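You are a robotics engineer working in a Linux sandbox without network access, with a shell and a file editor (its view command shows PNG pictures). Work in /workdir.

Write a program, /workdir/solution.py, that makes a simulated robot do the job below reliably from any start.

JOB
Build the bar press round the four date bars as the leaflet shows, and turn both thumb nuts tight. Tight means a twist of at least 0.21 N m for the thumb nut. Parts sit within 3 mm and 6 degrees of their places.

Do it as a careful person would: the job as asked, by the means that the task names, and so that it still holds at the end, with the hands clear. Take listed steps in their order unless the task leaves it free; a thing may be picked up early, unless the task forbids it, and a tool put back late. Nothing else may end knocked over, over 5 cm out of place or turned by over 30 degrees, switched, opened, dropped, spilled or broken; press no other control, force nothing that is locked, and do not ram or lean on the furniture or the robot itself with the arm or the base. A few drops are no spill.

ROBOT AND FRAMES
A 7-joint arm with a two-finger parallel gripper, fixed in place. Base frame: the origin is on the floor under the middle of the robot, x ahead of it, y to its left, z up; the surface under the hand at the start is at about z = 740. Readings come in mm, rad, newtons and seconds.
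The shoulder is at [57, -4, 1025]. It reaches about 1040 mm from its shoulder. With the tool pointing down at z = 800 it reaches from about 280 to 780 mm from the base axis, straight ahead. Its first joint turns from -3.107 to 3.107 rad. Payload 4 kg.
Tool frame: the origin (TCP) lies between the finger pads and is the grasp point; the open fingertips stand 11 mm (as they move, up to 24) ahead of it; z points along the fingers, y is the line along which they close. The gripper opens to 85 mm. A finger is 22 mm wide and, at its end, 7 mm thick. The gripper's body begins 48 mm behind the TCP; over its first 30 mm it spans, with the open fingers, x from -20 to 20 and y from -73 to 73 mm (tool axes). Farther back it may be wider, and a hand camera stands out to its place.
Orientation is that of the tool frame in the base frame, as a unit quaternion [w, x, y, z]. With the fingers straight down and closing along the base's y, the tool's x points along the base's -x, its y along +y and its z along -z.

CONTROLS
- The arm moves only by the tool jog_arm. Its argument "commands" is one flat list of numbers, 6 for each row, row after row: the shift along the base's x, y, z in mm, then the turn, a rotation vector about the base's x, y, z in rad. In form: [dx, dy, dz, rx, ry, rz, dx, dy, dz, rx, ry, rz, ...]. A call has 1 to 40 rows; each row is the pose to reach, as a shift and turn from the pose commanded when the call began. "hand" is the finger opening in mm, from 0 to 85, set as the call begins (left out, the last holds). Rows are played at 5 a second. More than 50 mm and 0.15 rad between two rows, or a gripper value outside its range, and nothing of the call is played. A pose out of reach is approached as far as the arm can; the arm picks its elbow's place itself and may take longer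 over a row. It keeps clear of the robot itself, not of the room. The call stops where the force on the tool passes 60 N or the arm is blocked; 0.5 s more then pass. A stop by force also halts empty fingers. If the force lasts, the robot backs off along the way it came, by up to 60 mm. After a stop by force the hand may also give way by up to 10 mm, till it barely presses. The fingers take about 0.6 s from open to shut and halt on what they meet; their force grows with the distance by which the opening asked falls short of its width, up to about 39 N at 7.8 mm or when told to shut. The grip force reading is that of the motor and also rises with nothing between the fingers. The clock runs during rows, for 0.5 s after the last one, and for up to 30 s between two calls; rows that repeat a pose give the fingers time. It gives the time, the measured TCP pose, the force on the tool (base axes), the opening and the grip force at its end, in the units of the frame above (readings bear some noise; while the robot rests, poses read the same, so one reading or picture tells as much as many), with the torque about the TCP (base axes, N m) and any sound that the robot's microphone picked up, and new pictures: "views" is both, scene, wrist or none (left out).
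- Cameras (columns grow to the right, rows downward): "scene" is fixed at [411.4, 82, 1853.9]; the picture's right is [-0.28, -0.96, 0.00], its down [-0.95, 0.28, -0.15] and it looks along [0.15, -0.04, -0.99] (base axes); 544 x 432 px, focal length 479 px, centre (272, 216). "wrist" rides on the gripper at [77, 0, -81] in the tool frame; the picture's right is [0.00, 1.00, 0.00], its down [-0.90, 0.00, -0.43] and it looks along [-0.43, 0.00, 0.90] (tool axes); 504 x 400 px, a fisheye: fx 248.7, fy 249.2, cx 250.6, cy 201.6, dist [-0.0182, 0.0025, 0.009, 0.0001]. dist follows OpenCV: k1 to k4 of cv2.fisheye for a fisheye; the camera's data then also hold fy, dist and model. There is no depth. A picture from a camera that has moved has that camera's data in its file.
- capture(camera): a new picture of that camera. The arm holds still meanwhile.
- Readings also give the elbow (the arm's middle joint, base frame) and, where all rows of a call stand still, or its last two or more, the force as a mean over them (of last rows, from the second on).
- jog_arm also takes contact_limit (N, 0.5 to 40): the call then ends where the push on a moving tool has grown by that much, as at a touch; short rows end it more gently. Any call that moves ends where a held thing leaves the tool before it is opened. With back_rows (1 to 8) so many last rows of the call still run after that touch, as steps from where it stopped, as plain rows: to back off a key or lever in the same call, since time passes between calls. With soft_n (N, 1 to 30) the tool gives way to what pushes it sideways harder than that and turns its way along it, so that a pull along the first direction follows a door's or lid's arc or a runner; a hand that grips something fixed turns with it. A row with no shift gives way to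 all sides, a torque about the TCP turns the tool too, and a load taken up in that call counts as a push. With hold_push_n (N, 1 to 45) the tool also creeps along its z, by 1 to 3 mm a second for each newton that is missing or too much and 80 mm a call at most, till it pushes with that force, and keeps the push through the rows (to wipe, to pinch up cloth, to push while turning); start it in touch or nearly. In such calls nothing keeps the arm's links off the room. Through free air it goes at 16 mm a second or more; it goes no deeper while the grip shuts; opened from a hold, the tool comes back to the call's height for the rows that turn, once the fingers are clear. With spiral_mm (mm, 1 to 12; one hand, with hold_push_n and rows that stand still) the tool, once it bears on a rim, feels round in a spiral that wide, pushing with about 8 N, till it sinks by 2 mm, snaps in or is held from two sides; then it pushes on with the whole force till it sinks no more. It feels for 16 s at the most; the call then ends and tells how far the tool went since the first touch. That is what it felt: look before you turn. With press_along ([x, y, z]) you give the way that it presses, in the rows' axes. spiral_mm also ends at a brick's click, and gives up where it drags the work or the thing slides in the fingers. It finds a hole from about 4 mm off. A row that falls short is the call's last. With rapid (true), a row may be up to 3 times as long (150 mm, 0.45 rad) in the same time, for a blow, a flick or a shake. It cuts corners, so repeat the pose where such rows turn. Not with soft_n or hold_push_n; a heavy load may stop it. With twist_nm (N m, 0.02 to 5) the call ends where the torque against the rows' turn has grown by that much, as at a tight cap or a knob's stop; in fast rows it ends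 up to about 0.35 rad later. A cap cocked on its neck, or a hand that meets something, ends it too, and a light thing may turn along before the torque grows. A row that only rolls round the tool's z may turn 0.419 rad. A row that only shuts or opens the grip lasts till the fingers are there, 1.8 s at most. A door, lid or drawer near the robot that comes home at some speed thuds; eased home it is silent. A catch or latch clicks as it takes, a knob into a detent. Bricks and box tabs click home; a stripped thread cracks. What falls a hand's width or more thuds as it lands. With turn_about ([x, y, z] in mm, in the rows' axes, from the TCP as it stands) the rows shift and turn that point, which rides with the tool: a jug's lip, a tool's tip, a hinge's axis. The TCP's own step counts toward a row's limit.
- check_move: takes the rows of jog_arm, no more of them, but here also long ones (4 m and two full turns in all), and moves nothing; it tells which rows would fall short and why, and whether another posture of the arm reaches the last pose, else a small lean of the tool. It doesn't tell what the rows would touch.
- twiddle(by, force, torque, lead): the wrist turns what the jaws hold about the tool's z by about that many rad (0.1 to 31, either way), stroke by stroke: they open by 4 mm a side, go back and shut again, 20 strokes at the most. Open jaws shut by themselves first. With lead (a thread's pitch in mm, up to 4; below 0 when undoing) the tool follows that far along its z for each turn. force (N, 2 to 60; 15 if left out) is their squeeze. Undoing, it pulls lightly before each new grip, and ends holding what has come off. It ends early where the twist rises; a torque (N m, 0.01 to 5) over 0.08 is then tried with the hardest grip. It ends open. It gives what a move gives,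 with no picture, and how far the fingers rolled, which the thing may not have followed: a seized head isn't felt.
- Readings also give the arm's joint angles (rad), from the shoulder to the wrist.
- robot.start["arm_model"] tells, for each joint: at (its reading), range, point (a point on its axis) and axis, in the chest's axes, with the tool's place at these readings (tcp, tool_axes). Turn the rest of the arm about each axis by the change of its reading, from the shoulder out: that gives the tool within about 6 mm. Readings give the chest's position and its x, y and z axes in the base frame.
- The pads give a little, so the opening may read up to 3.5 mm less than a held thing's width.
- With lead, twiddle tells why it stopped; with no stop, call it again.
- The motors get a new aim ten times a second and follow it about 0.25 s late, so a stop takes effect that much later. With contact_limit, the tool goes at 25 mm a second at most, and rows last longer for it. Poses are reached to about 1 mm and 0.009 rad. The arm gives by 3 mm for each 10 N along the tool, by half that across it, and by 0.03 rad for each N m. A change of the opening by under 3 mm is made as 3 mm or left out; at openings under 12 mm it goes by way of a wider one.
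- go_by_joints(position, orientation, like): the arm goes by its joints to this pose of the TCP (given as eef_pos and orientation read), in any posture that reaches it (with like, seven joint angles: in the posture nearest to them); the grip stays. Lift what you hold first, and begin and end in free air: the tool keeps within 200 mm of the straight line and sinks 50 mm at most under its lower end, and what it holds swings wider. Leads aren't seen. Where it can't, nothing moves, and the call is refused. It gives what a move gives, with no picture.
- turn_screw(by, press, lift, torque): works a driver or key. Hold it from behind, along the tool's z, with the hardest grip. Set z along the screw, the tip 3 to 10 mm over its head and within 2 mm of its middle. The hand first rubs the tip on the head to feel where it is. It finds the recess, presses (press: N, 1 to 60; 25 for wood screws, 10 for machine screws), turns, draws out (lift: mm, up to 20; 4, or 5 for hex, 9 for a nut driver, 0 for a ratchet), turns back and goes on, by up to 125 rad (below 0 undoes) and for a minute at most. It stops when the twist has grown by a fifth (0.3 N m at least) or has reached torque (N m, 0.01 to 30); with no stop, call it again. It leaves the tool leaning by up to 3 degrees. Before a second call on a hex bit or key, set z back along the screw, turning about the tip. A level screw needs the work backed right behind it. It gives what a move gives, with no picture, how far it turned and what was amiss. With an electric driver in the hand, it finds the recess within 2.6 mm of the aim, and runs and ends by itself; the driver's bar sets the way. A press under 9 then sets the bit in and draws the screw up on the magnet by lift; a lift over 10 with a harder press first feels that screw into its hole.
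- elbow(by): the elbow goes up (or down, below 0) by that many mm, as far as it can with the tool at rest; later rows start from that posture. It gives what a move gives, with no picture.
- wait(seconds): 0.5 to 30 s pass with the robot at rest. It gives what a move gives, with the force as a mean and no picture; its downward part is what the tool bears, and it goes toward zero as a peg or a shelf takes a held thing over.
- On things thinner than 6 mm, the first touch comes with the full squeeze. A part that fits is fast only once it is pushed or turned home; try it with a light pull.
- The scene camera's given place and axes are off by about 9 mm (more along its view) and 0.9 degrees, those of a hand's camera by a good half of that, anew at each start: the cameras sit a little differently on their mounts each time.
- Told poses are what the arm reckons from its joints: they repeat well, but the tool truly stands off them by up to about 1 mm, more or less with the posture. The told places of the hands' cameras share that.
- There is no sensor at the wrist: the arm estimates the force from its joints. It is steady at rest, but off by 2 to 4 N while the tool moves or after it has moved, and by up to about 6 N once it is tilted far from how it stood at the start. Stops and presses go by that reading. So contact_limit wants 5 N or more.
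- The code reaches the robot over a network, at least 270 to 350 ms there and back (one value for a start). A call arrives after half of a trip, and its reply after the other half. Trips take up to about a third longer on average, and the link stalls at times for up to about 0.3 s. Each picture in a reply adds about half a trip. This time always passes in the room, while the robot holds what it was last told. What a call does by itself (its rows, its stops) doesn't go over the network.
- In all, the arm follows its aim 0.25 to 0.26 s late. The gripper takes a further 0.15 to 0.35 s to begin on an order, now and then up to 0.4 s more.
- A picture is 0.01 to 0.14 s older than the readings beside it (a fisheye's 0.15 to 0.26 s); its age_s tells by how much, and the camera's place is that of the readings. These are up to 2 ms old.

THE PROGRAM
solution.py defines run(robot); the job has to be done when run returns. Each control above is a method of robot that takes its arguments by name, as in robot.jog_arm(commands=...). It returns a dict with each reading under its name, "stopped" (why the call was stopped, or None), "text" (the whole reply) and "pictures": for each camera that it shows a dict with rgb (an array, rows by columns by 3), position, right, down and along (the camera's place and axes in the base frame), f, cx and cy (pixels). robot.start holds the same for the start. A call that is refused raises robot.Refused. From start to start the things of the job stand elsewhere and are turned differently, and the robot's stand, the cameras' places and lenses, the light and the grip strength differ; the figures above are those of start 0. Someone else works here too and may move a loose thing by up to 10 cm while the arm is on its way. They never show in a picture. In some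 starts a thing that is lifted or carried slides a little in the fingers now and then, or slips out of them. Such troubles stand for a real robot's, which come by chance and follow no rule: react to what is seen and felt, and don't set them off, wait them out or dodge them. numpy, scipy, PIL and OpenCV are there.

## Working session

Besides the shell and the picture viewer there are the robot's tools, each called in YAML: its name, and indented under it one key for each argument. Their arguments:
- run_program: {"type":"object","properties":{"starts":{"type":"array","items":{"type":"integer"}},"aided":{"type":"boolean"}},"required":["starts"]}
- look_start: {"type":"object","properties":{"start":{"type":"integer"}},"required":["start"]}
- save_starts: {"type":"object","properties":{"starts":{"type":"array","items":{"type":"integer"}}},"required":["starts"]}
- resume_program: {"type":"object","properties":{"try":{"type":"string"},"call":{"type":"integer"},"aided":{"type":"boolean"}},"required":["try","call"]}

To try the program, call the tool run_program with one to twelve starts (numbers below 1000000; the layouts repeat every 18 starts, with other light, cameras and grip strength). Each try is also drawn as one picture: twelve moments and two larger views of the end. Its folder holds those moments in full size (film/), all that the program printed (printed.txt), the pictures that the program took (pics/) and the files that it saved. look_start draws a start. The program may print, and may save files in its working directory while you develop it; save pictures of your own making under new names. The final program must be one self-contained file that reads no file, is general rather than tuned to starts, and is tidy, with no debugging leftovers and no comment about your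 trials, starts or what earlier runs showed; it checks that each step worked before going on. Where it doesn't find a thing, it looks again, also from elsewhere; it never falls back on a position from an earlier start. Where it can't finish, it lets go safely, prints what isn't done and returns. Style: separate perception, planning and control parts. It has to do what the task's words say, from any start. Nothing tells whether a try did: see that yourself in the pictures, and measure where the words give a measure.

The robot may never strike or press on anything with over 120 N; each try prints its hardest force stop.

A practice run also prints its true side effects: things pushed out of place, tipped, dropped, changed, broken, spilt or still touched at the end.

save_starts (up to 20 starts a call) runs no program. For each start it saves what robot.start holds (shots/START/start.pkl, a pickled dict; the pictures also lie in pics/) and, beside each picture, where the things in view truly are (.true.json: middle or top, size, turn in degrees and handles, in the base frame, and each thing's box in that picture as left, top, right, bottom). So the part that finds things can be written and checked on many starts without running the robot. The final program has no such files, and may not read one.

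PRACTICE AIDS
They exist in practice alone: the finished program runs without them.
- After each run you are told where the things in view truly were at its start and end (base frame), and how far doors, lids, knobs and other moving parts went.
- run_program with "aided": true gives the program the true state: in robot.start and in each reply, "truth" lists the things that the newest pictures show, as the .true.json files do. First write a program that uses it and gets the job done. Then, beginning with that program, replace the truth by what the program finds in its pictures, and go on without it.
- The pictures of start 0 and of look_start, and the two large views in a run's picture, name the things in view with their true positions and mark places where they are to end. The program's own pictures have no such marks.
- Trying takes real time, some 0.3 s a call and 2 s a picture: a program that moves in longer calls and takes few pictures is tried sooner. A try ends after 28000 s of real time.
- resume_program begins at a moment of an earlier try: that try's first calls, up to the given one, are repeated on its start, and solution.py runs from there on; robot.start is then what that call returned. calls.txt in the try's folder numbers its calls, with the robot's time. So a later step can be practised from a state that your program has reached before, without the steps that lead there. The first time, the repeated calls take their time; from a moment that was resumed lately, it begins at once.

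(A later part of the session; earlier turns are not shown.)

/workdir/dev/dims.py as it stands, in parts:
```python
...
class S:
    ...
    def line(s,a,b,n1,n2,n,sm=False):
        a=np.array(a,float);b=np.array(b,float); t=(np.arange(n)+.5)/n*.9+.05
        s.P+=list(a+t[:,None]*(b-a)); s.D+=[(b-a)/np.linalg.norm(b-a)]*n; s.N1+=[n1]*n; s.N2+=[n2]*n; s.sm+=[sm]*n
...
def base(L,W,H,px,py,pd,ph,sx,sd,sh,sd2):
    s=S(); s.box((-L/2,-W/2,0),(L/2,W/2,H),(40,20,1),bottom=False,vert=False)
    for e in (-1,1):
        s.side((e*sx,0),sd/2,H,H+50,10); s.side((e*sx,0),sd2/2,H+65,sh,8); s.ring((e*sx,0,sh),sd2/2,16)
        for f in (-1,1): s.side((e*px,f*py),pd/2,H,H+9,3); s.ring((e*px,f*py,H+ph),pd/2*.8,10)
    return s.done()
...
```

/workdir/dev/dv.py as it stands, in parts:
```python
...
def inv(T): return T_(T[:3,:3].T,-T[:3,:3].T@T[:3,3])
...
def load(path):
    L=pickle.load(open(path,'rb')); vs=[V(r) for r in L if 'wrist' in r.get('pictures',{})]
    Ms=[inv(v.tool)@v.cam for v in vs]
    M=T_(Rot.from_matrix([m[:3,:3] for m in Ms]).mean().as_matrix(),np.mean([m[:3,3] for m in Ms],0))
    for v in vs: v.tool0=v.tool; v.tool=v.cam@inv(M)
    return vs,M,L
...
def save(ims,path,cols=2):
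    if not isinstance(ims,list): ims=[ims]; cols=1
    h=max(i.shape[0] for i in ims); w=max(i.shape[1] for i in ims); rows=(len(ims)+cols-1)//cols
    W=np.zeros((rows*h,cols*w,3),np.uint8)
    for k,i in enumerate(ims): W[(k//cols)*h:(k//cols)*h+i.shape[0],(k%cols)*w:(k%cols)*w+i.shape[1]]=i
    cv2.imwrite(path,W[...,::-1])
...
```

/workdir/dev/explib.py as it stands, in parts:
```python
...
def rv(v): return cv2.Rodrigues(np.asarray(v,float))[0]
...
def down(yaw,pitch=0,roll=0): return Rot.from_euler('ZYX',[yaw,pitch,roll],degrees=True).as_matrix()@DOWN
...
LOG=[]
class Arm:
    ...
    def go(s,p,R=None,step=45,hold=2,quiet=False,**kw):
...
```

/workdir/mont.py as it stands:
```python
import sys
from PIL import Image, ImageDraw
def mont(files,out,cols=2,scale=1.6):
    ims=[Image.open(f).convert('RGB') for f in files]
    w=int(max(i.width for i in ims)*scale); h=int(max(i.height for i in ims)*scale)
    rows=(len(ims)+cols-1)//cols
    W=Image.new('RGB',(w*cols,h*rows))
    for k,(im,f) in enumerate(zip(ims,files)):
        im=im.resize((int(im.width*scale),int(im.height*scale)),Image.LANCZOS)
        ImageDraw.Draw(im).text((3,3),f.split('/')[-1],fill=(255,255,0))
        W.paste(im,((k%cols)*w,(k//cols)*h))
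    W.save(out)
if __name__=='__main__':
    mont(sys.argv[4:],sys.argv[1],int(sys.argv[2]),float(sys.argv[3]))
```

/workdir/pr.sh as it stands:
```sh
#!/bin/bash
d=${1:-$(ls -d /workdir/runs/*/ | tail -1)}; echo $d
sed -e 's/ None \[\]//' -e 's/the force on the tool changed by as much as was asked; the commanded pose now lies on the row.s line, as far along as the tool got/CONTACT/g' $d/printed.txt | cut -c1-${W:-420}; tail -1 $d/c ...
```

run_program:
  starts: [3]
  aided: true

```text
start 3: the program ran to its end; ended at 240 s after 75 calls; force stops 0; side effects: none; picture: runs/010_start3/film.png
truly, at the start (base frame, mm): press base middle [471.0, 87.0, 791.0], turned -54.0 degrees; grooved wall middle [598.0, 350.0, 762.0], turned -94.0 degrees; grooved wall middle [638.0, 370.0, 762.0], turned 90.0 degrees; parting plate middle [508.0, 458.0, 764.0], turned -90.0 degrees; parting plate middle [508.0, 414.0, 764.0], turned -90.0 degrees; parting plate middle [508.0, 370.0, 764.0], turned -90.0 degrees; parting plate middle [508.0, 326.0, 764.0], turned -90.0 degrees; parting plate middle [508.0, 282.0, 764.0], turned -90.0 degrees; date bar middle [406.0, 436.0, 758.0], turned 97.0 degrees; pressing block middle [394.0, -164.0, 765.0], turned -86.0 degrees; date bar middle [437.0, 517.0, 750.0], turned 89.0 degrees; pressing block middle [361.0, -230.0, 765.0], turned 108.0 degrees; date bar middle [395.0, 342.0, 758.0], turned -90.0 degrees; pressing block middle [402.0, -280.0, 765.0], turned -86.0 degrees; date bar middle [395.0, 286.0, 758.0], turned -90.0 degrees; pressing block middle [406.0, -338.0, 765.0], turned -86.0 degrees
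truly, at the end (base frame, mm): press base middle [470.0, 88.0, 791.0], turned -54.0 degrees; grooved wall middle [598.0, 350.0, 762.0], turned -94.0 degrees; grooved wall middle [638.0, 370.0, 762.0], turned 90.0 degrees; parting plate middle [508.0, 414.0, 764.0], turned -90.0 degrees; parting plate middle [508.0, 370.0, 764.0], turned -90.0 degrees; parting plate middle [508.0, 326.0, 764.0], turned -90.0 degrees; parting plate middle [508.0, 282.0, 764.0], turned -90.0 degrees; date bar middle [406.0, 436.0, 758.0], turned 97.0 degrees; pressing block middle [394.0, -164.0, 765.0], turned -86.0 degrees; pressing block middle [361.0, -230.0, 765.0], turned 108.0 degrees; date bar middle [395.0, 342.0, 758.0], turned -90.0 degrees; pressing block middle [402.0, -280.0, 765.0], turned -86.0 degrees; date bar middle [395.0, 286.0, 758.0], turned -90.0 degrees; pressing block middle [406.0, -338.0, 765.0], turned -86.0 degrees; press bridge middle [585.0, -238.0, 755.0], turned -86.0 degrees; spacer collar middle [647.0, -87.0, 746.0], turned -153.0 degrees
7] gap 0.0 29.9 None []
    []
twiddle 125.6 [408.9, 174.7, 867.5] [ 7.9 -1.4] 160.3 F [-0.46, 0.16, -0.38] T [-0.14, -0.01, -0.15] gap 0.0 30.5 the jaws are shut, and hold nothing ['fingers rolled: 0.0', 'strokes: 0', 'stopped: the jaws are shut, and hold nothing']
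 126.7 [408.9, 174.7, 867.5] [ 5.6 -3. ] 160.3 F [-0.46, 0.16, -0.41] T [-0.13, -0.01, -0.15] gap 0.0 30.5 None []
    []
twiddle 129.2 [408.9, 174.7, 867.5] [ 5.6 -3. ] 160.3 F [-0.49, 0.13, -0.44] T [-0.13, 0.01, -0.16] gap 0.0 30.6 the jaws are shut, and hold nothing ['fingers rolled: 0.0', 'strokes: 0', 'stopped: the jaws are shut, and hold nothing']
 130.3 [408.9, 174.7, 867.5] [ 5.6 -3. ] 160.3 F [-0.5, 0.1, -0.46] T [-0.12, -0.02, -0.16] gap 0.0 30.2 None []
    []
go [ 522.6 -349.   776. ] err [-0.2 -0.3  0.8] [ 6. -2.  2.] None [-0.461, 0.932, 0.367, 1.337, -0.37, 0.941, 0.913] [0.3, 1.5, -0.4] 48.3 0.1
grip 141.0 [522.5, -349.6, 776.3] [ 4. -4.] -179.89 F [0.59, 1.01, -0.51] T [-0.22, 0.31, -0.19] gap 28.8 41.8 None []
go [534.   0. 910.] err [ 0.43  0.06 -0.4 ] [ 2. 10. -2.] None [0.272, 0.548, 0.421, 1.621, -0.25, 1.038, 0.223] [0.6, 0.4, -1.5] 28.8 42.2
go [535.2   0.  876. ] err [ 0.43 -0.74  0.2 ] [-4. -2. -4.] None [0.262, 0.588, 0.403, 1.674, -0.271, 0.934, 0.239] [-0.7, 1.1, -0.2] 28.8 42.1
nut 1.2 151.4 [534.8, 0.3, 869.6] [-4.  0.] 179.89 F [-0.3, 0.5, 0.1] T [-0.19, 0.16, -0.05] gap 28.8 41.8 stopped in row 7: the force on the tool changed by as much as was asked; the commanded pose now lies on the row's line, as far along as the tool got ["stopped in row 7: the force on the tool changed by as much as was asked; the commanded pose now lies on the row's line, as far along as the tool got"]
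 152.4 [535.0, 0.3, 869.6] [-4. -2.] 179.89 F [-0.1, 0.6, -0.39] T [-0.17, 0.15, -0.06] gap 28.8 41.4 None []
    []
twiddle 175.5 [532.0, 0.9, 869.2] [ 0. -4.] 0.34 F [0.62, 1.21, 0.07] T [-0.1, 0.21, 0.13] gap 43.2 0.2 None ['fingers rolled: 6.283', 'strokes: 3']
 176.6 [532.0, 0.9, 869.2] [ 0. -4.] 0.34 F [0.83, 1.15, 0.28] T [-0.11, 0.2, 0.13] gap 43.2 0.1 None []
    []
twiddle 236.3 [533.9, 1.1, 866.8] [-13.5   3.6] -29.91 F [-0.32, 1.09, 0.05] T [-0.19, -0.23, -0.24] gap 43.5 0.3 None ['fingers rolled: 13.09', 'strokes: 5']
 237.4 [533.9, 1.1, 866.8] [-13.5   3.6] -29.91 F [-0.27, 1.09, 0.1] T [-0.17, -0.22, -0.21] gap 43.5 0.0 None []
    []
go [533.9   1.1 950. ] err [0.4 0.  0.3] [0. 0. 0.] None [0.728, 0.771, 1.312, 1.58, -0.744, 1.381, -3.004] [-0.3, 0.4, -0.8] 43.5 0.1
    []
```

```bash
cd /workdir; W=300 ./pr.sh runs/010_start3 | sed -e 's/stopped in row.*/STOP/' | head -45;  python3 - <<'E'
import sys; sys.path.insert(0,'dev')
from dv import *
vs,M,L=load('runs/010_start3/log.pkl')
for i,v in enumerate(vs): print(i,v.r['eef_pos'],v.gap)
save([cv2.resize(vs[i].rgb[60:340,110:390],None,fx=1.7,fy=1.7,interpolation=cv2.INTER_CUBIC) for i in (2,3,8,10,11,16,17,18,24,26,27,28) if i<len(vs)],'tmp/a.png',4)
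E
```

```text
runs/010_start3
go [ 503.2 -208.7  774. ] err [-0.9  0.6  0.4] [0. 2. 2.] None [-0.15, 0.801, 0.463, 1.707, -0.487, 0.752, 0.857] [0.6, 1.3, 0.6] 39.9 0.1
grip 14.5 [502.5, -208.1, 774.6] [-0.  2.] -179.89 F [0.56, 1.35, 0.66] T [-0.29, 0.01, -0.12] gap 21.9 41.6
go [534.   0. 910.] err [-0.17  0.76 -0.4 ] [0. 2. 2.] None [0.368, 0.562, 0.569, 1.635, -0.337, 1.045, 0.304] [0.7, 1.3, 0.1] 21.9 42.3
go [536.5   0.  874. ] err [ 0.03 -0.44 -0.3 ] [ 0.  0. -8.] None [0.346, 0.614, 0.541, 1.676, -0.372, 0.955, 0.325] [-0.1, -1.1, -0.3] 21.9 42.0
spacer 2.5 22.7 [536.4, -1.0, 868.2] [0. 0.] 179.54 F [0.2, 1.0, 1.5] T [-0.22, -0.03, -0.19] gap 21.9 41.6 STOP
go [535.8   0.  874. ] err [-0.07  0.36 -0.3 ] [0. 0. 2.] None [0.344, 0.613, 0.534, 1.679, -0.367, 0.953, 0.328] [0.1, 1.2, -0.1] 21.9 41.9
spacer 1.8 27.6 [536.0, 0.1, 868.1] [0. 0.] -179.89 F [-0.3, 0.5, 1.8] T [-0.1, -0.15, -0.13] gap 21.9 42.0 STOP
go [535.2   0.  874. ] err [-0.27 -0.44  0.7 ] [0. 0. 2.] None [0.342, 0.609, 0.532, 1.681, -0.363, 0.953, 0.328] [0.1, 1.4, -0.5] 21.9 41.6
spacer 1.2 32.5 [535.0, -0.3, 867.8] [0. 0.] -179.89 F [0.6, 0.4, 0.9] T [-0.13, 0.26, 0.04] gap 21.9 41.9 STOP
go [534.6   0.  874. ] err [0.43 0.06 0.  ] [0. 0. 2.] None [0.339, 0.609, 0.529, 1.681, -0.361, 0.951, 0.325] [0.0, 1.1, 0.4] 21.9 41.4
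spacer 0.6 37.3 [535.6, 0.0, 868.0] [0. 0.] -179.89 F [0.3, 0.5, 1.8] T [-0.29, 0.05, -0.15] gap 21.9 41.6 STOP
go [534.   0. 874.] err [ 0.23 -0.04  0.1 ] [0. 0. 2.] None [0.337, 0.607, 0.525, 1.682, -0.36, 0.948, 0.323] [-0.5, 0.8, 0.1] 21.9 41.7
spacer 0 42.7 [534.0, 0.1, 853.9] [0. 0.] -179.89 F [0.9, 1.1, 0.2] T [-0.22, 0.2, 0.08] gap 21.9 41.6
 51.9 [503.3, -207.6, 774.7] [-0. -2.] 179.77 F [0.0, 0.9, 0.8] T [-0.38, 0.05, -0.19] gap 21.9 42.0 STOP
grip 53.6 [503.3, -207.5, 774.7] [-0. -2.] 179.77 F [0.34, 0.79, 0.41] T [-0.37, 0.06, -0.19] gap 39.6 0.2
go [ 436.6 -230.4  776. ] err [-0.1  0.1  0.2] [ 0.  2. -4.] None [-0.267, 0.721, 0.422, 1.878, -0.468, 0.642, 0.974] [0.7, 0.1, 0.2] 47.7 0.1
grip 62.7 [436.7, -230.5, 776.6] [0. 0.] 179.77 F [0.75, 0.06, 0.12] T [0.01, 0.23, -0.21] gap 29.1 42.1
go [408.2 175.7 910. ] err [ 0.27  0.44 -0.5 ] [6. 4. 4.] None [0.805, 0.374, 0.457, 1.913, -0.215, 0.902, -0.236] [0.5, 0.7, -1.8] 29.1 41.6
go [410.7 175.7 876. ] err [-0.53 -0.36 -0.3 ] [-4.  0. -4.] None [0.787, 0.436, 0.436, 1.957, -0.248, 0.803, -0.215] [-0.2, 0.1, 0.3] 29.1 40.9
nut 2.5 73.5 [410.9, 175.7, 870.2] [-4.  0.] 179.77 F [-0.4, -0.1, 0.3] T [-0.12, 0.01, -0.15] gap 28.8 42.5 STOP
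go [410.  175.7 876. ] err [-0.33 -0.46 -0.5 ] [-2. -2.  6.] None [0.782, 0.435, 0.431, 1.958, -0.244, 0.798, -0.209] [0.3, 0.8, -0.2] 28.8 42.0
nut 1.8 78.6 [410.0, 175.5, 870.0] [-4. -2.] -179.66 F [-0.8, 0.6, 0.3] T [-0.23, -0.16, -0.14] gap 28.8 41.6 STOP
go [409.4 175.7 876. ] err [-0.13  0.24 -0.2 ] [-4. -2. -4.] None [0.785, 0.435, 0.431, 1.958, -0.243, 0.799, -0.222] [-0.3, 0.3, -0.3] 28.8 42.1
nut 1.2 83.8 [408.8, 176.0, 867.9] [-2.  2.] 179.77 F [-0.3, 0.4, -0.8] T [-0.2, 0.1, -0.17] gap 28.5 42.1 STOP
go [408.8 175.7 876. ] err [ 0.17  0.24 -0.1 ] [-2.  2. -4.] None [0.78, 0.433, 0.426, 1.958, -0.243, 0.803, -0.222] [-0.8, 1.8, 0.3] 28.5 41.7
nut 0.6 88.8 [408.3, 175.9, 867.9] [-2.  2.] 179.77 F [0.4, 0.4, 0.7] T [-0.15, 0.09, -0.06] gap 28.5 42.2 STOP
go [408.2 175.7 876. ] err [ 0.57  0.24 -0.1 ] [6. 6. 6.] None [0.766, 0.433, 0.417, 1.958, -0.25, 0.803, -0.202] [0.9, 1.2, -0.8] 28.5 41.8
nut 0 94.0 [408.4, 175.5, 870.4] [ 8. -2.] -179.66 F [0.6, 0.1, -0.5] T [-0.11, 0.29, 0.12] gap 28.5 41.9 STOP
 95.1 [408.4, 175.6, 870.4] [ 8. -2.] -179.66 F [0.78, 0.2, -0.71] T [-0.12, 0.28, 0.13] gap 28.5 42.0
    []
twiddle 118.4 [408.9, 174.7, 867.5] [ 5.6 -3. ] 160.3 F [-0.4, 0.13, -0.37] T [-0.13, -0.01, -0.17] gap 0.0 30.3 the grip shut on nothing ['fingers rolled: 3.491', 'strokes: 2', 'stopped: the grip shut on nothing']
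 119.4 [408.9, 174.7, 867.5] [ 7.9 -1.4] 160.3 F [-0.4, 0.14, -0.36] T [-0.12, -0.01, -0.15] gap 0.0 30.5
    []
twiddle 121.9 [408.9, 174.7, 867.5] [ 5.6 -3. ] 160.3 F [-0.41, 0.13, -0.36] T [-0.14, -0.01, -0.16] gap 0.0 30.1 the jaws are shut, and hold nothing ['fingers rolled: 0.0', 'strokes: 0', 'stopped: the jaws are shut, and hold nothing']
 123.1 [408.9, 174.7, 867.5] [ 5.6 -3. ] 160.3 F [-0.45, 0.15, -0.37] T [-0.14, -0.01, -0.17] gap 0.0 29.9
    []
twiddle 125.6 [408.9, 174.7, 867.5] [ 7.9 -1.4] 160.3 F [-0.46, 0.16, -0.38] T [-0.14, -0.01, -0.15] gap 0.0 30.5 the jaws are shut, and hold nothing ['fingers rolled: 0.0', 'strokes: 0', 'stopped: the jaws are shut, and hold nothing']
 126.7 [408.9, 174.7, 867.5] [ 5.6 -3. ] 160.3 F [-0.46, 0.16, -0.41] T [-0.13, -0.01, -0.15] gap 0.0 30.5
    []
twiddle 129.2 [408.9, 174.7, 867.5] [ 5.6 -3. ] 160.3 F [-0.49, 0.13, -0.44] T [-0.13, 0.01, -0.16] gap 0.0 30.6 the jaws are shut, and hold nothing ['fingers rolled: 0.0', 'strokes: 0', 'stopped: the jaws are shut, and hold nothing']
 130.3 [408.9, 174.7, 867.5] [ 5.6 -3. ] 160.3 F [-0.5, 0.1, -0.46] T [-0.12, -0.02, -0.16] gap 0.0 30.2
    []
go [ 522.6 -349.   776. ] err [-0.2 -0.3  0.8] [ 6. -2.  2.] None [-0.461, 0.932, 0.367, 1.337, -0.37, 0.941, 0.913] [0.3, 1.5, -0.4] 48.3 0.1
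grip 141.0 [522.5, -349.6, 776.3] [ 4. -4.] -179.89 F [0.59, 1.01, -0.51] T [-0.22, 0.31, -0.19] gap 28.8 41.8
0 [441.0, 259.1, 1074.7] 85.2
1 [503.2, -209.0, 823.6] 39.9
2 [502.5, -208.1, 774.6] 21.9
3 [533.8, 0.8, 909.6] 21.9
4 [536.5, -0.4, 873.7] 21.9
5 [535.7, 0.4, 873.7] 21.9
6 [534.9, -0.4, 874.7] 21.9
7 [535.0, 0.1, 874.0] 21.9
8 [534.2, -0.0, 874.1] 21.9
9 [436.3, -230.3, 825.8] 47.7
10 [436.7, -230.5, 776.6] 29.1
11 [408.5, 176.1, 909.5] 29.1
12 [410.2, 175.3, 875.7] 29.1
13 [409.7, 175.2, 875.5] 28.8
14 [409.3, 175.9, 875.8] 28.8
15 [409.0, 175.9, 875.9] 28.5
16 [408.8, 175.9, 875.9] 28.5
17 [408.4, 175.6, 870.4] 28.5
18 [408.9, 174.7, 867.5] 0.0
19 [408.9, 174.7, 867.5] 0.0
20 [408.9, 174.7, 867.5] 0.0
21 [408.9, 174.7, 867.5] 0.0
22 [522.8, -348.3, 825.5] 48.3
23 [522.5, -349.6, 776.3] 28.8
24 [534.4, 0.1, 909.6] 28.8
25 [535.6, -0.7, 876.2] 28.8
26 [535.0, 0.3, 869.6] 28.8
27 [532.0, 0.9, 869.2] 43.2
28 [533.9, 1.1, 866.8] 43.5
29 [534.3, 1.1, 950.3] 43.5
```

View /workdir/tmp/a.png

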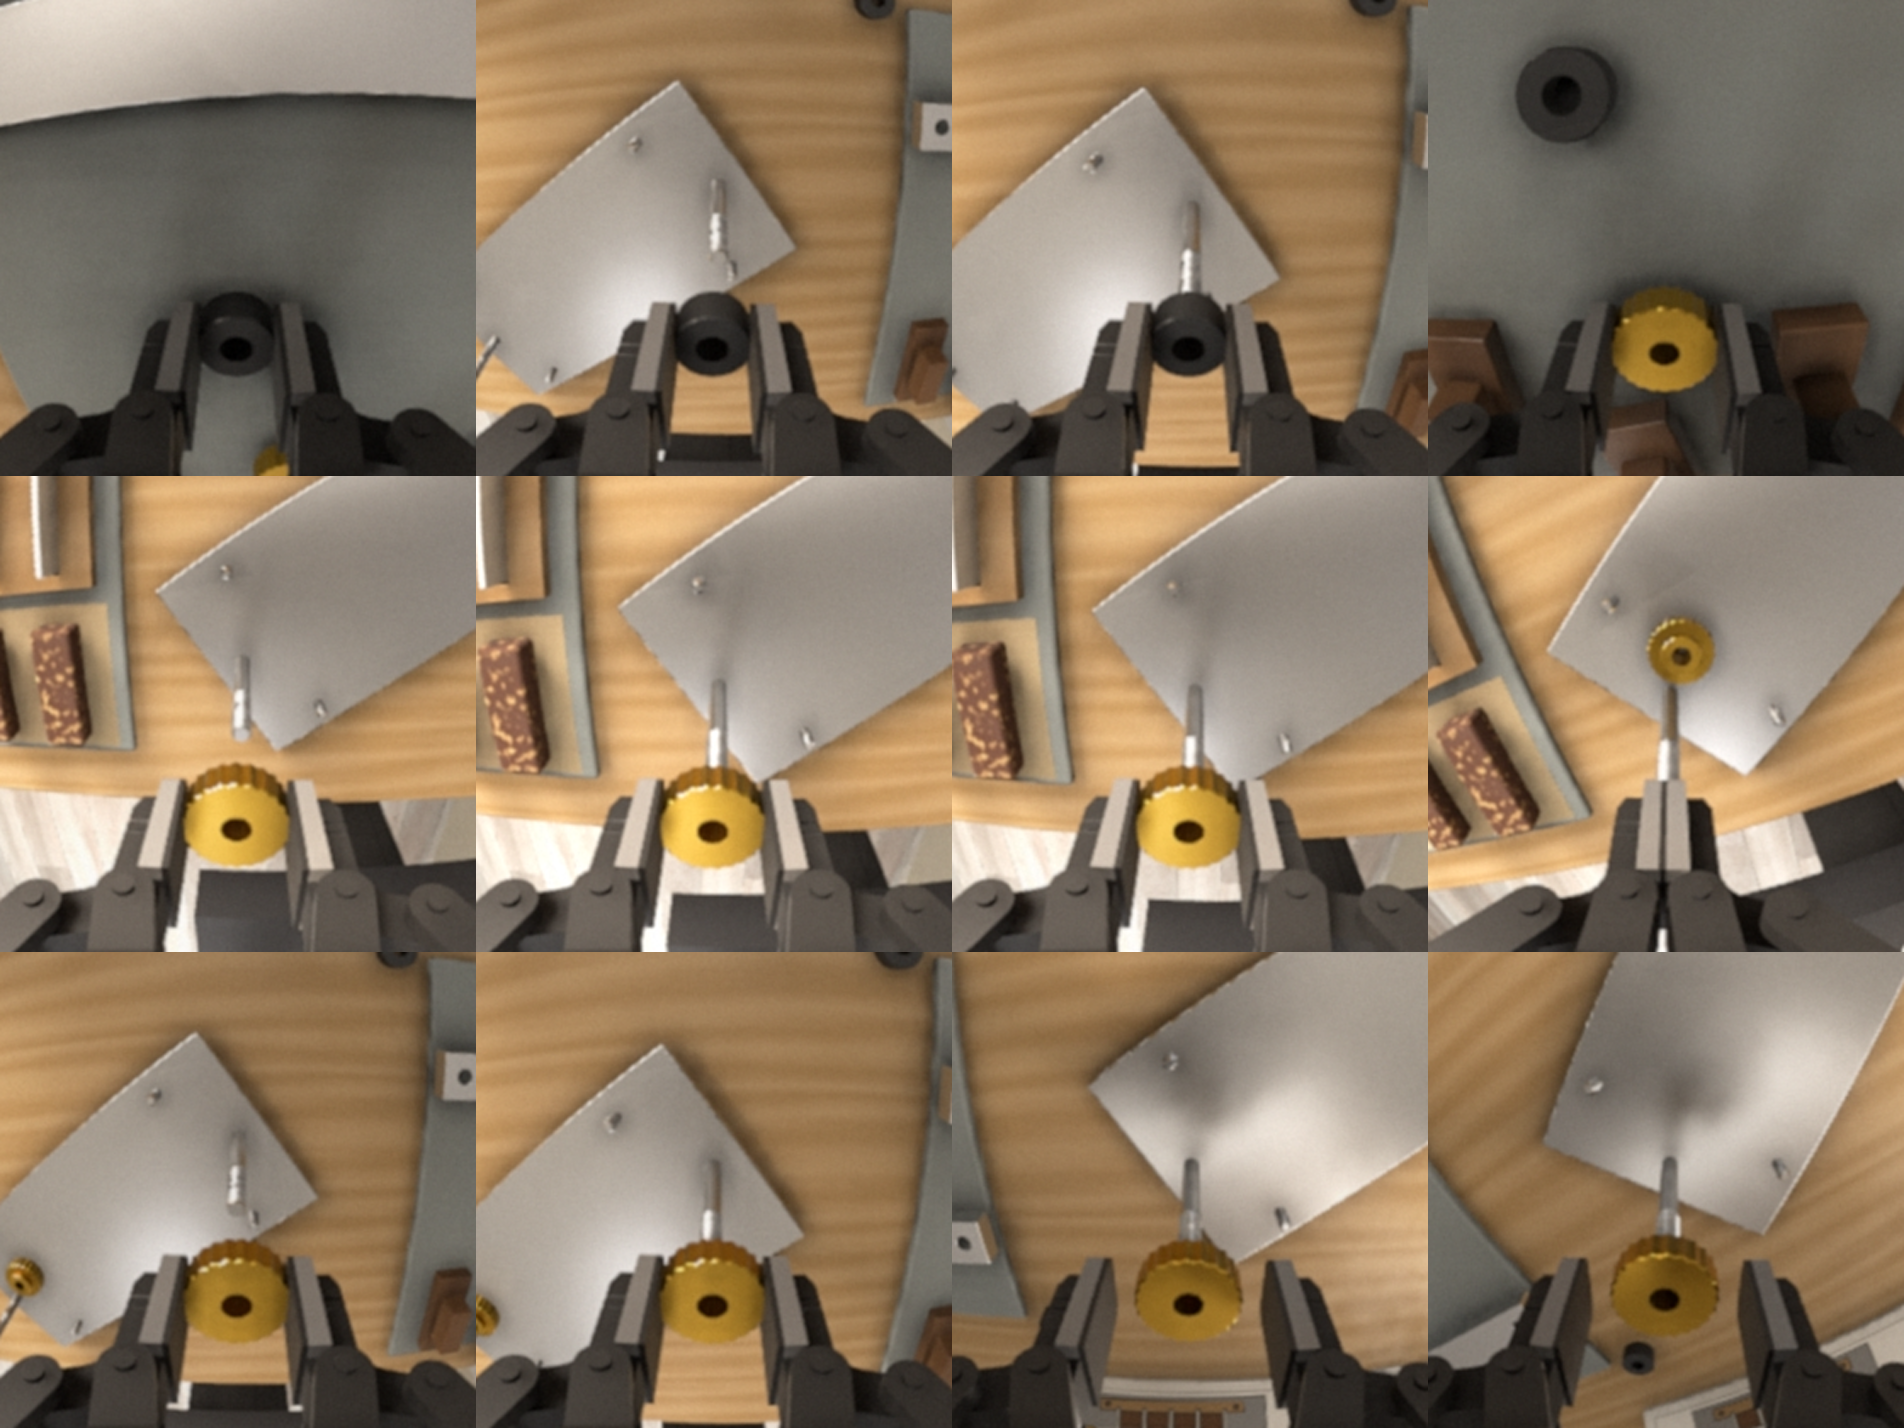

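```bash
cd /workdir; df -h . | tail -1; du -sh runs; python3 - <<'E'
import json,numpy as np,glob,sys
sys.path.insert(0,'dev')
from dv import *
np.set_printoptions(suppress=True,linewidth=200,precision=2)
for s in range(18):
    th=json.load(open(glob.glob(f'shots/{s}/pics/*scene*.true.json')[0]))['things']
    b=[t for t in th if 'base' in t['name']]
    if not b: th=json.load(open(glob.glob(f'shots/{s}/pics/*wrist*.true.json')[0]))['things']; b=[t for t in th if 'base' in t['name']]
    b=b[0]; c=np.array(b['centre'][:2]); a=np.radians(b['yaw']); st=[c+e*108*np.array([np.cos(a),np.sin(a)]) for e in (-1,1)]
    print(s,b['centre'],b['yaw'],[round(np.linalg.norm([p[0]-60,p[1],868+310-1025])) for p in st],[(t['centre'][:2],round(np.linalg.norm([t['centre'][0]-60,t['centre'][1],68]))) for t in th if 'wall' in t['name']],[(t['name'][:9],t['tilt']) for t in th if t['tilt']])
L=pickle.load(open('runs/005_start3/log.pkl','rb'))
vs,M,L=load('runs/005_start3/log.pkl')
d=np.array([np.r_[(inv(v.tool0)@v.cam)[:3,3],Rot.from_matrix(M[:3,:3].T@(inv(v.tool0)@v.cam)[:3,:3]).as_rotvec()*1000] for v in vs]); print(d.mean(0),d.std(0)); print(M)
print(np.array([v.cam[:3,3]-(v.tool0@M)[:3,3] for v in vs]).mean(0),np.array([v.cam[:3,3]-(v.tool0@M)[:3,3] for v in vs]).std(0))
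E
python3 mont.py tmp/a.png 3 1.3 runs/005_start3/pics/000_scene.png runs/005_start3/pics/0{05,07,08,10,13,14,16,17,19,20,22}_wrist.png
```

```text
/dev/vda        252G  1.7G   80G   3% /
279M	runs
0 [671.0, 44.0, 791.0] 167.0 [733, 533] [([741.0, 320.0], 756), ([788.0, 320.0], 798)] [('pressing ', 16)]
1 [672.0, 34.0, 791.0] -22.0 [539, 728] [([741.0, 370.0], 778), ([788.0, 370.0], 819)] [('date bar', 9), ('date bar', 17)]
2 [468.0, 94.0, 791.0] -150.0 [545, 352] [([591.0, 370.0], 651), ([638.0, 370.0], 690)] []
3 [471.0, 87.0, 791.0] -54.0 [418, 499] [([598.0, 350.0], 645), ([638.0, 370.0], 690)] []
4 [530.0, 0.0, 791.0] 10.0 [395, 597] [([641.0, 320.0], 667), ([688.0, 320.0], 708)] []
5 [574.0, 21.0, 791.0] 172.0 [640, 436] [([691.0, 320.0], 711), ([735.0, 280.0], 734)] []
6 [523.0, 38.0, 791.0] 154.0 [581, 406] [([641.0, 320.0], 667), ([688.0, 320.0], 708)] [('pressing ', 14)]
7 [509.0, 77.0, 791.0] -101.0 [527, 456] [([637.0, 367.0], 687), ([684.0, 367.0], 727)] [('date bar', 19), ('pressing ', 11), ('date bar', 17), ('pressing ', 11)]
8 [659.0, -11.0, 791.0] -91.0 [628, 628] [([747.0, 236.0], 730), ([788.0, 270.0], 779)] [('date bar', 10)]
9 [636.0, 20.0, 791.0] -10.0 [495, 699] [([691.0, 320.0], 711), ([732.0, 289.0], 735)] []
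10 [646.0, 128.0, 791.0] 3.0 [517, 723] [([741.0, 370.0], 778), ([788.0, 370.0], 819)] [('date bar', 90)]
11 [563.0, 161.0, 791.0] -27.0 [483, 629] [([691.0, 420.0], 761), ([738.0, 420.0], 800)] []
12 [524.0, 113.0, 791.0] 161.0 [592, 420] [([641.0, 420.0], 720), ([688.0, 420.0], 759)] [('date bar', 18)]
13 [572.0, 36.0, 791.0] -18.0 [442, 633] [([691.0, 320.0], 711), ([738.0, 320.0], 753)] [('date bar', 11), ('pressing ', 12)]
14 [639.0, 89.0, 791.0] 165.0 [703, 512] [([691.0, 420.0], 761), ([738.0, 420.0], 800)] []
15 [540.0, -62.0, 791.0] 111.0 [565, 469] [([641.0, 220.0], 625), ([688.0, 220.0], 669)] [('date bar', 10), ('pressing ', 22)]
16 [597.0, 8.0, 791.0] -124.0 [624, 507] [([737.0, 325.0], 754), ([784.0, 326.0], 797)] []
17 [585.0, 67.0, 791.0] 46.0 [475, 636] [([691.0, 370.0], 735), ([738.0, 370.0], 775)] [('date bar', 13)]
[ 76.82   0.11 -81.35  -0.     0.    -0.  ] [0.65 0.87 0.2  0.96 0.87 0.74]
[[  0.    -0.9   -0.43  76.82]
 [  1.     0.     0.     0.11]
 [  0.    -0.43   0.9  -81.35]
 [  0.     0.     0.     1.  ]]
[ 0.22 -1.04  0.02] [0.21 0.18 0.16]
```

View /workdir/tmp/a.png

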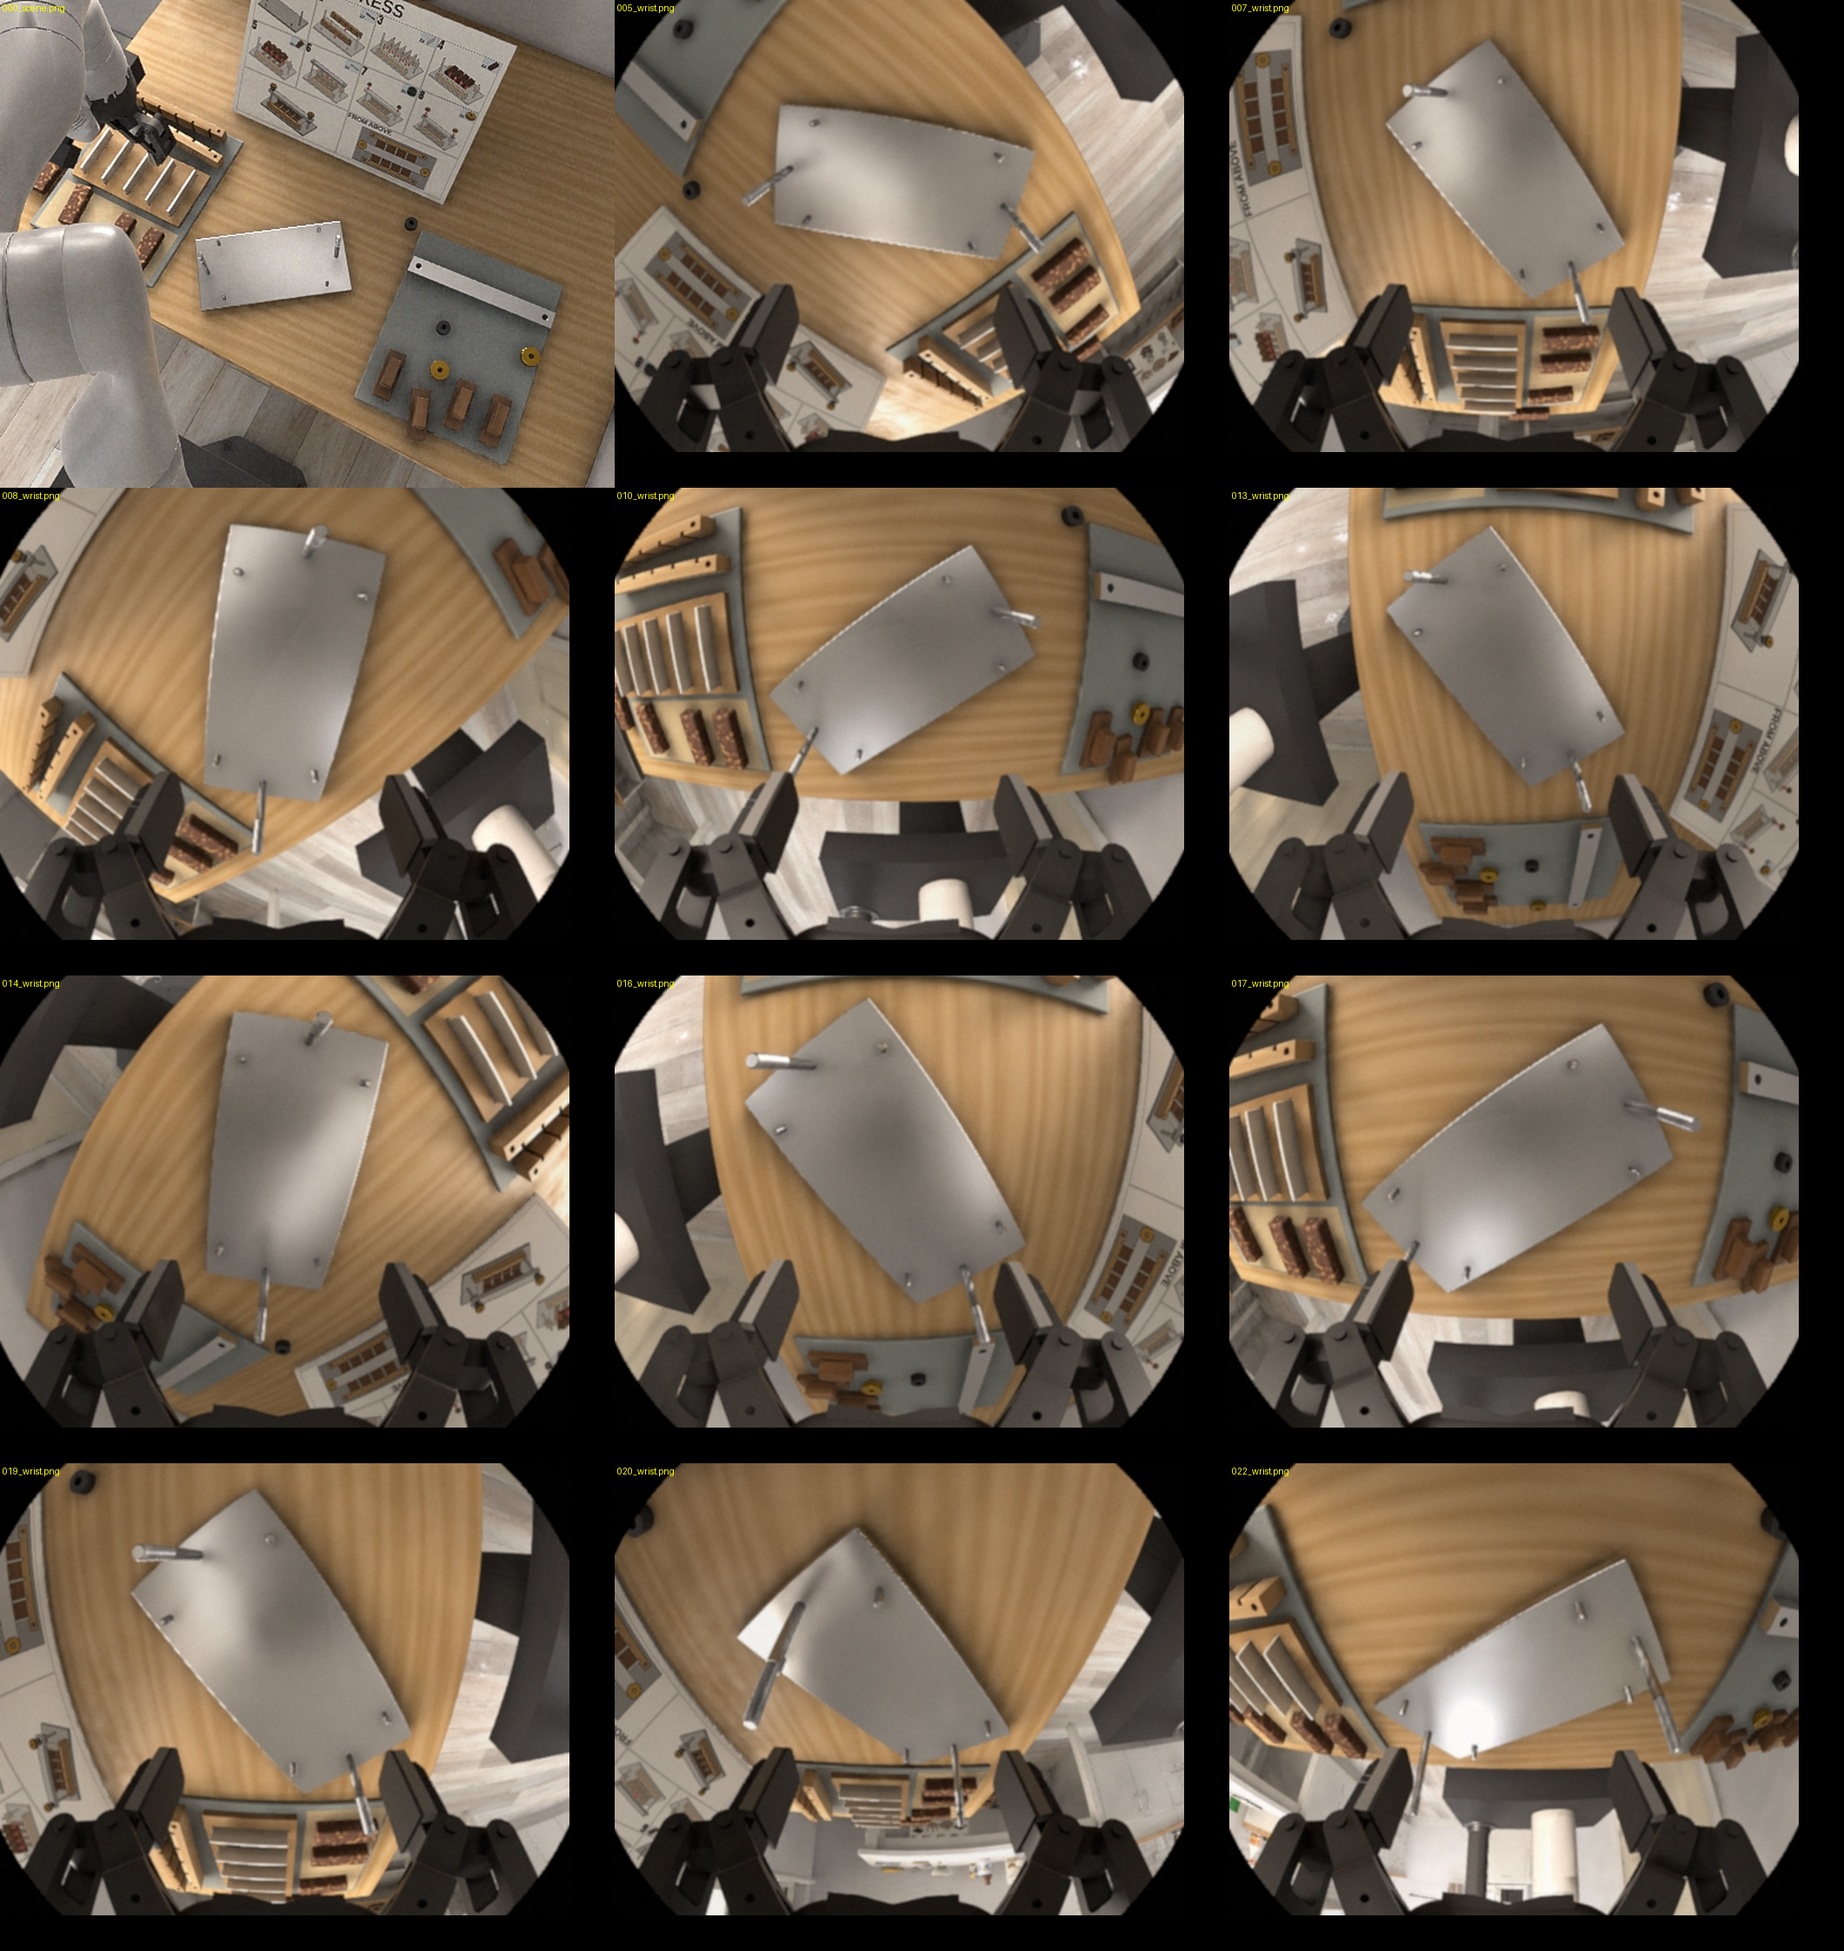

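```bash
cd /workdir; python3 - <<'E'
import pickle,numpy as np,cv2
np.set_printoptions(suppress=True,precision=1)
def cam(s): return pickle.load(open(f'shots/{s}/start.pkl','rb'))['pictures']['scene']
def ray(p,u,v): return p['right']*(u-p['cx'])/p['f']+p['down']*(v-p['cy'])/p['f']+p['along']
def hit(p,u,v,z): d=ray(p,u,v); return p['position']+d*(z-p['position'][2])/d[2]
p=cam(3); a=hit(p,207,98,740); b=hit(p,392,180,740); e=(b-a)/np.linalg.norm(b-a); d=ray(p,456.5,40); t=((b-p['position'])@e)/(d@e); print(a,b,np.linalg.norm(b-a),p['position']+t*d)
p=cam(0); a=hit(p,163,132,740); b=hit(p,327,80,740); e=(b-a)/np.linalg.norm(b-a); d=ray(p,112,16); t=((a-p['position'])@e)/(d@e); print(a,b,np.linalg.norm(b-a),p['position']+t*d)
ims=[]
for s in (0,9,10,12):
  p=cam(s)
  for z in (740,0):
    xs=np.arange(1400,-100,-3.); ys=np.arange(800,-1000,-3.); Y,X=np.meshgrid(ys,xs)
    P=np.stack([X,Y,0*X+z],-1)-p['position']; w=P@p['along']
    u=(P@p['right'])/w*p['f']+p['cx']; v=(P@p['down'])/w*p['f']+p['cy']
    im=cv2.remap(p['rgb'],u.astype('f4'),v.astype('f4'),cv2.INTER_CUBIC)
    for y in range(-1000,800,100): cv2.putText(im,str(y//100),(int((800-y)/3)-4,250),0,.4,(255,0,0),1); cv2.line(im,(int((800-y)/3),255),(int((800-y)/3),265),(255,0,0))
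    ims.append(im)
cv2.imwrite('tmp/a.png',np.vstack([np.hstack(ims[0::2]),np.hstack(ims[1::2])])[...,::-1])
E
```

```text
[702.2 286.3 740. ] [ 703.5 -131.8  740. ] 418.1609069054531 [ 3279.4  -124.2 -1920.4]
[849.6 227.7 740. ] [ 864.3 -192.9  740. ] 420.8765062379211 [1014.9  233.5  979.6]
```

View /workdir/tmp/a.png

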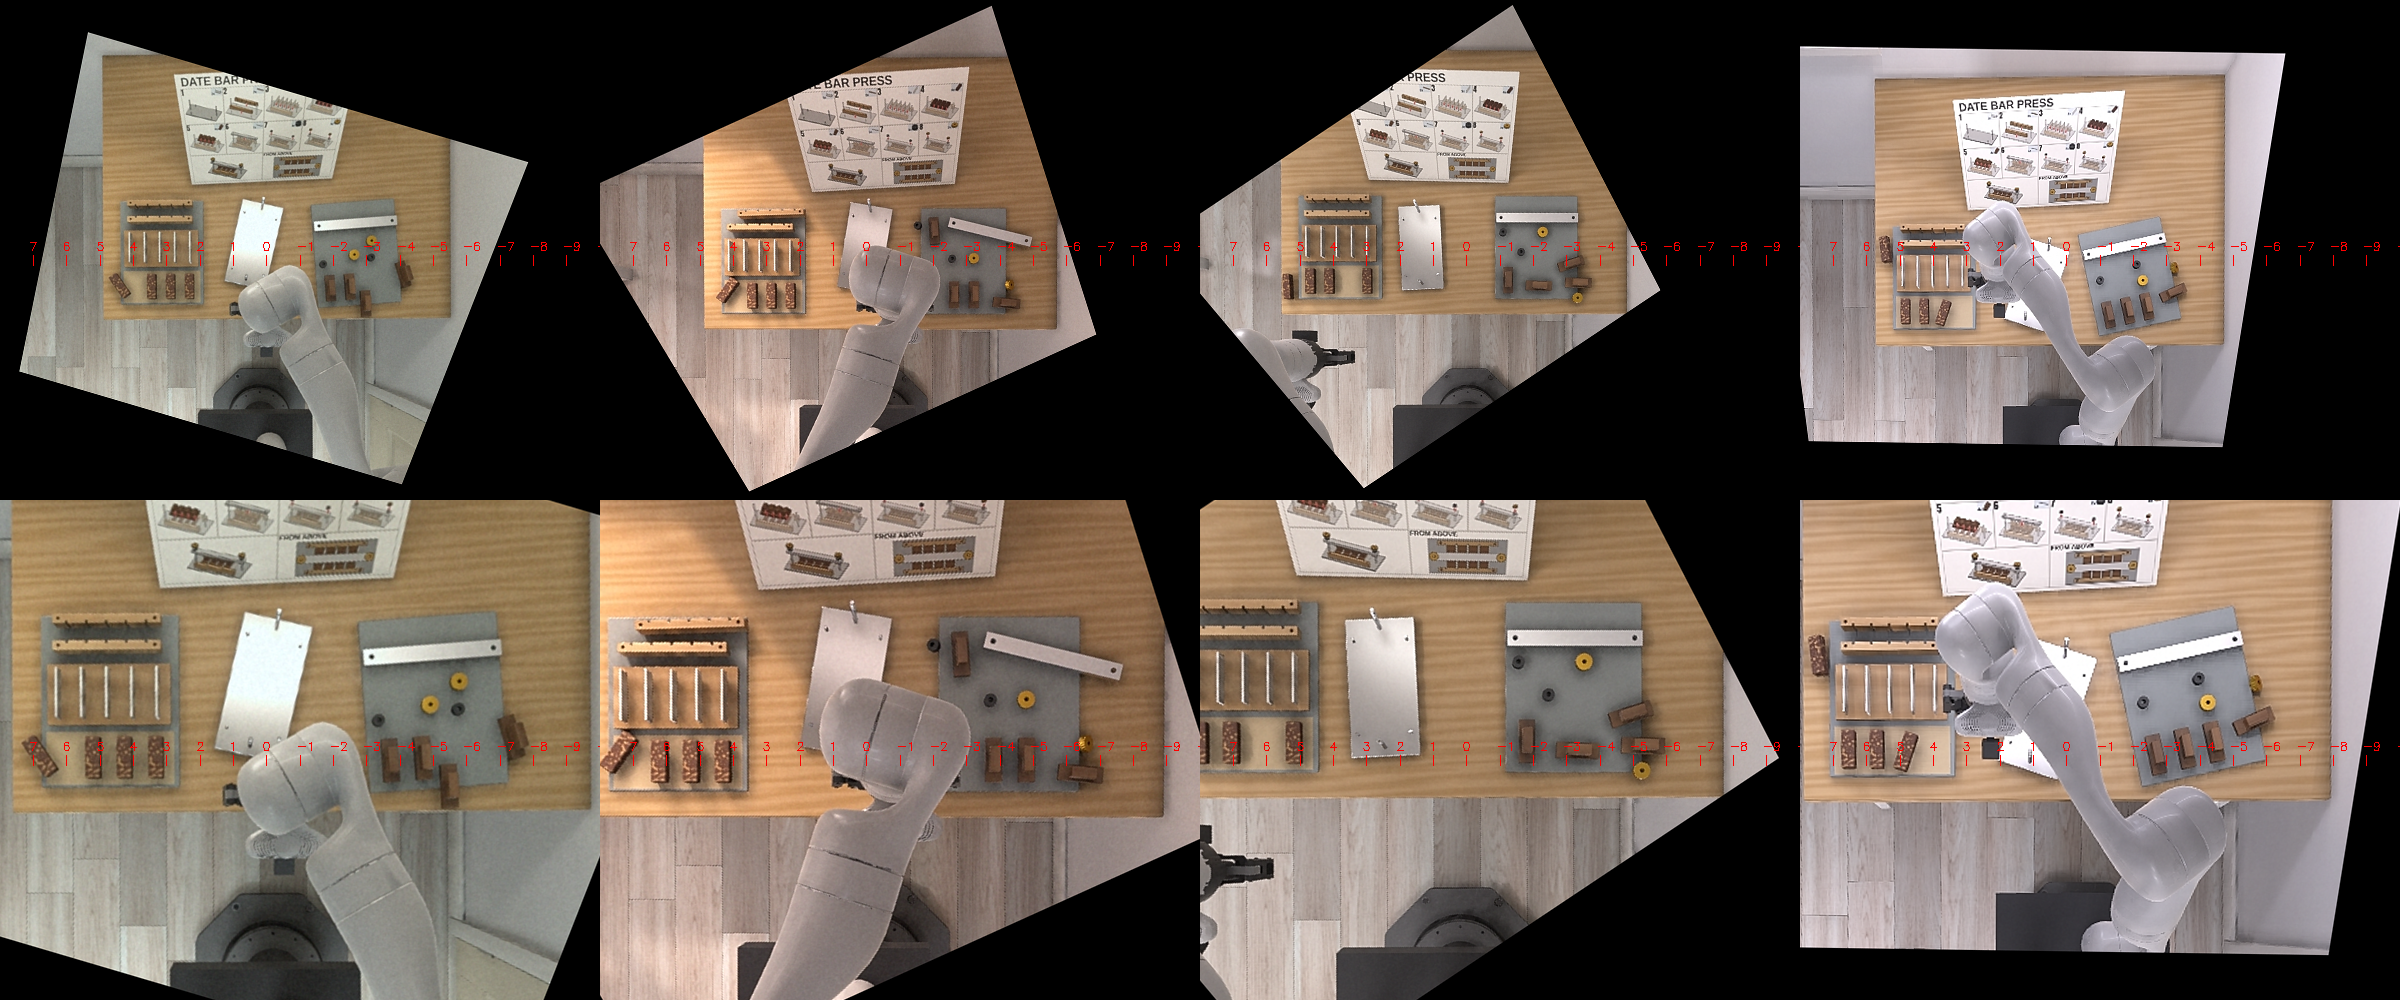

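```bash
mkdir -p /workdir/src && cd /workdir && cat > dev/e6.py <<'E'
def reach(a,p,R):
    sh=np.array([60,0,1025.])
    for k in range(60):
        w=p-310*R[:,2]-sh
        if np.linalg.norm(w)<715: break
        ax=np.cross(R[:,2],w); R=rv(ax/np.linalg.norm(ax)*.01)@R
    return R
def cam(a,C,yaw,tilt=0):
    R=down(yaw,tilt)
    for k in range(3): p=np.array(C)-R@[77,0,-81]; R=reach(a,p,R)
    return a.go(p,R,views='wrist')
def run(robot):
    a=Arm(robot); base=[t for t in robot.start['truth'] if 'base' in t['name']]
    a.go((450,0,1030),quiet=True)
    for C in ((570,0),(570,-310),(730,-310),(740,0),(720,330),(570,330)):
        r=cam(a,(C[0],C[1],1070),180); base+=[t for t in r['truth'] if 'base' in t['name']]
    b=np.array(base[0]['centre']); b[2]=750; az=np.degrees(np.arctan2(b[1],b[0]-60))
    for dy,tilt,h in ((0,10,215),(-65,0,200),(-130,20,215),(-60,25,170),(65,25,170),(130,20,215),(65,0,200)):
        R=down(180+az+dy,tilt); d=R@rv([0,np.radians(14),0])@[-.431,0,.902]
        C=b-d*h/-d[2]; cam(a,C,180+az+dy,tilt)
    pickle.dump(LOG,open('log.pkl','wb'))
E
cat dev/explib.py dev/e6.py > solution.py
```

```text
(no output)
```

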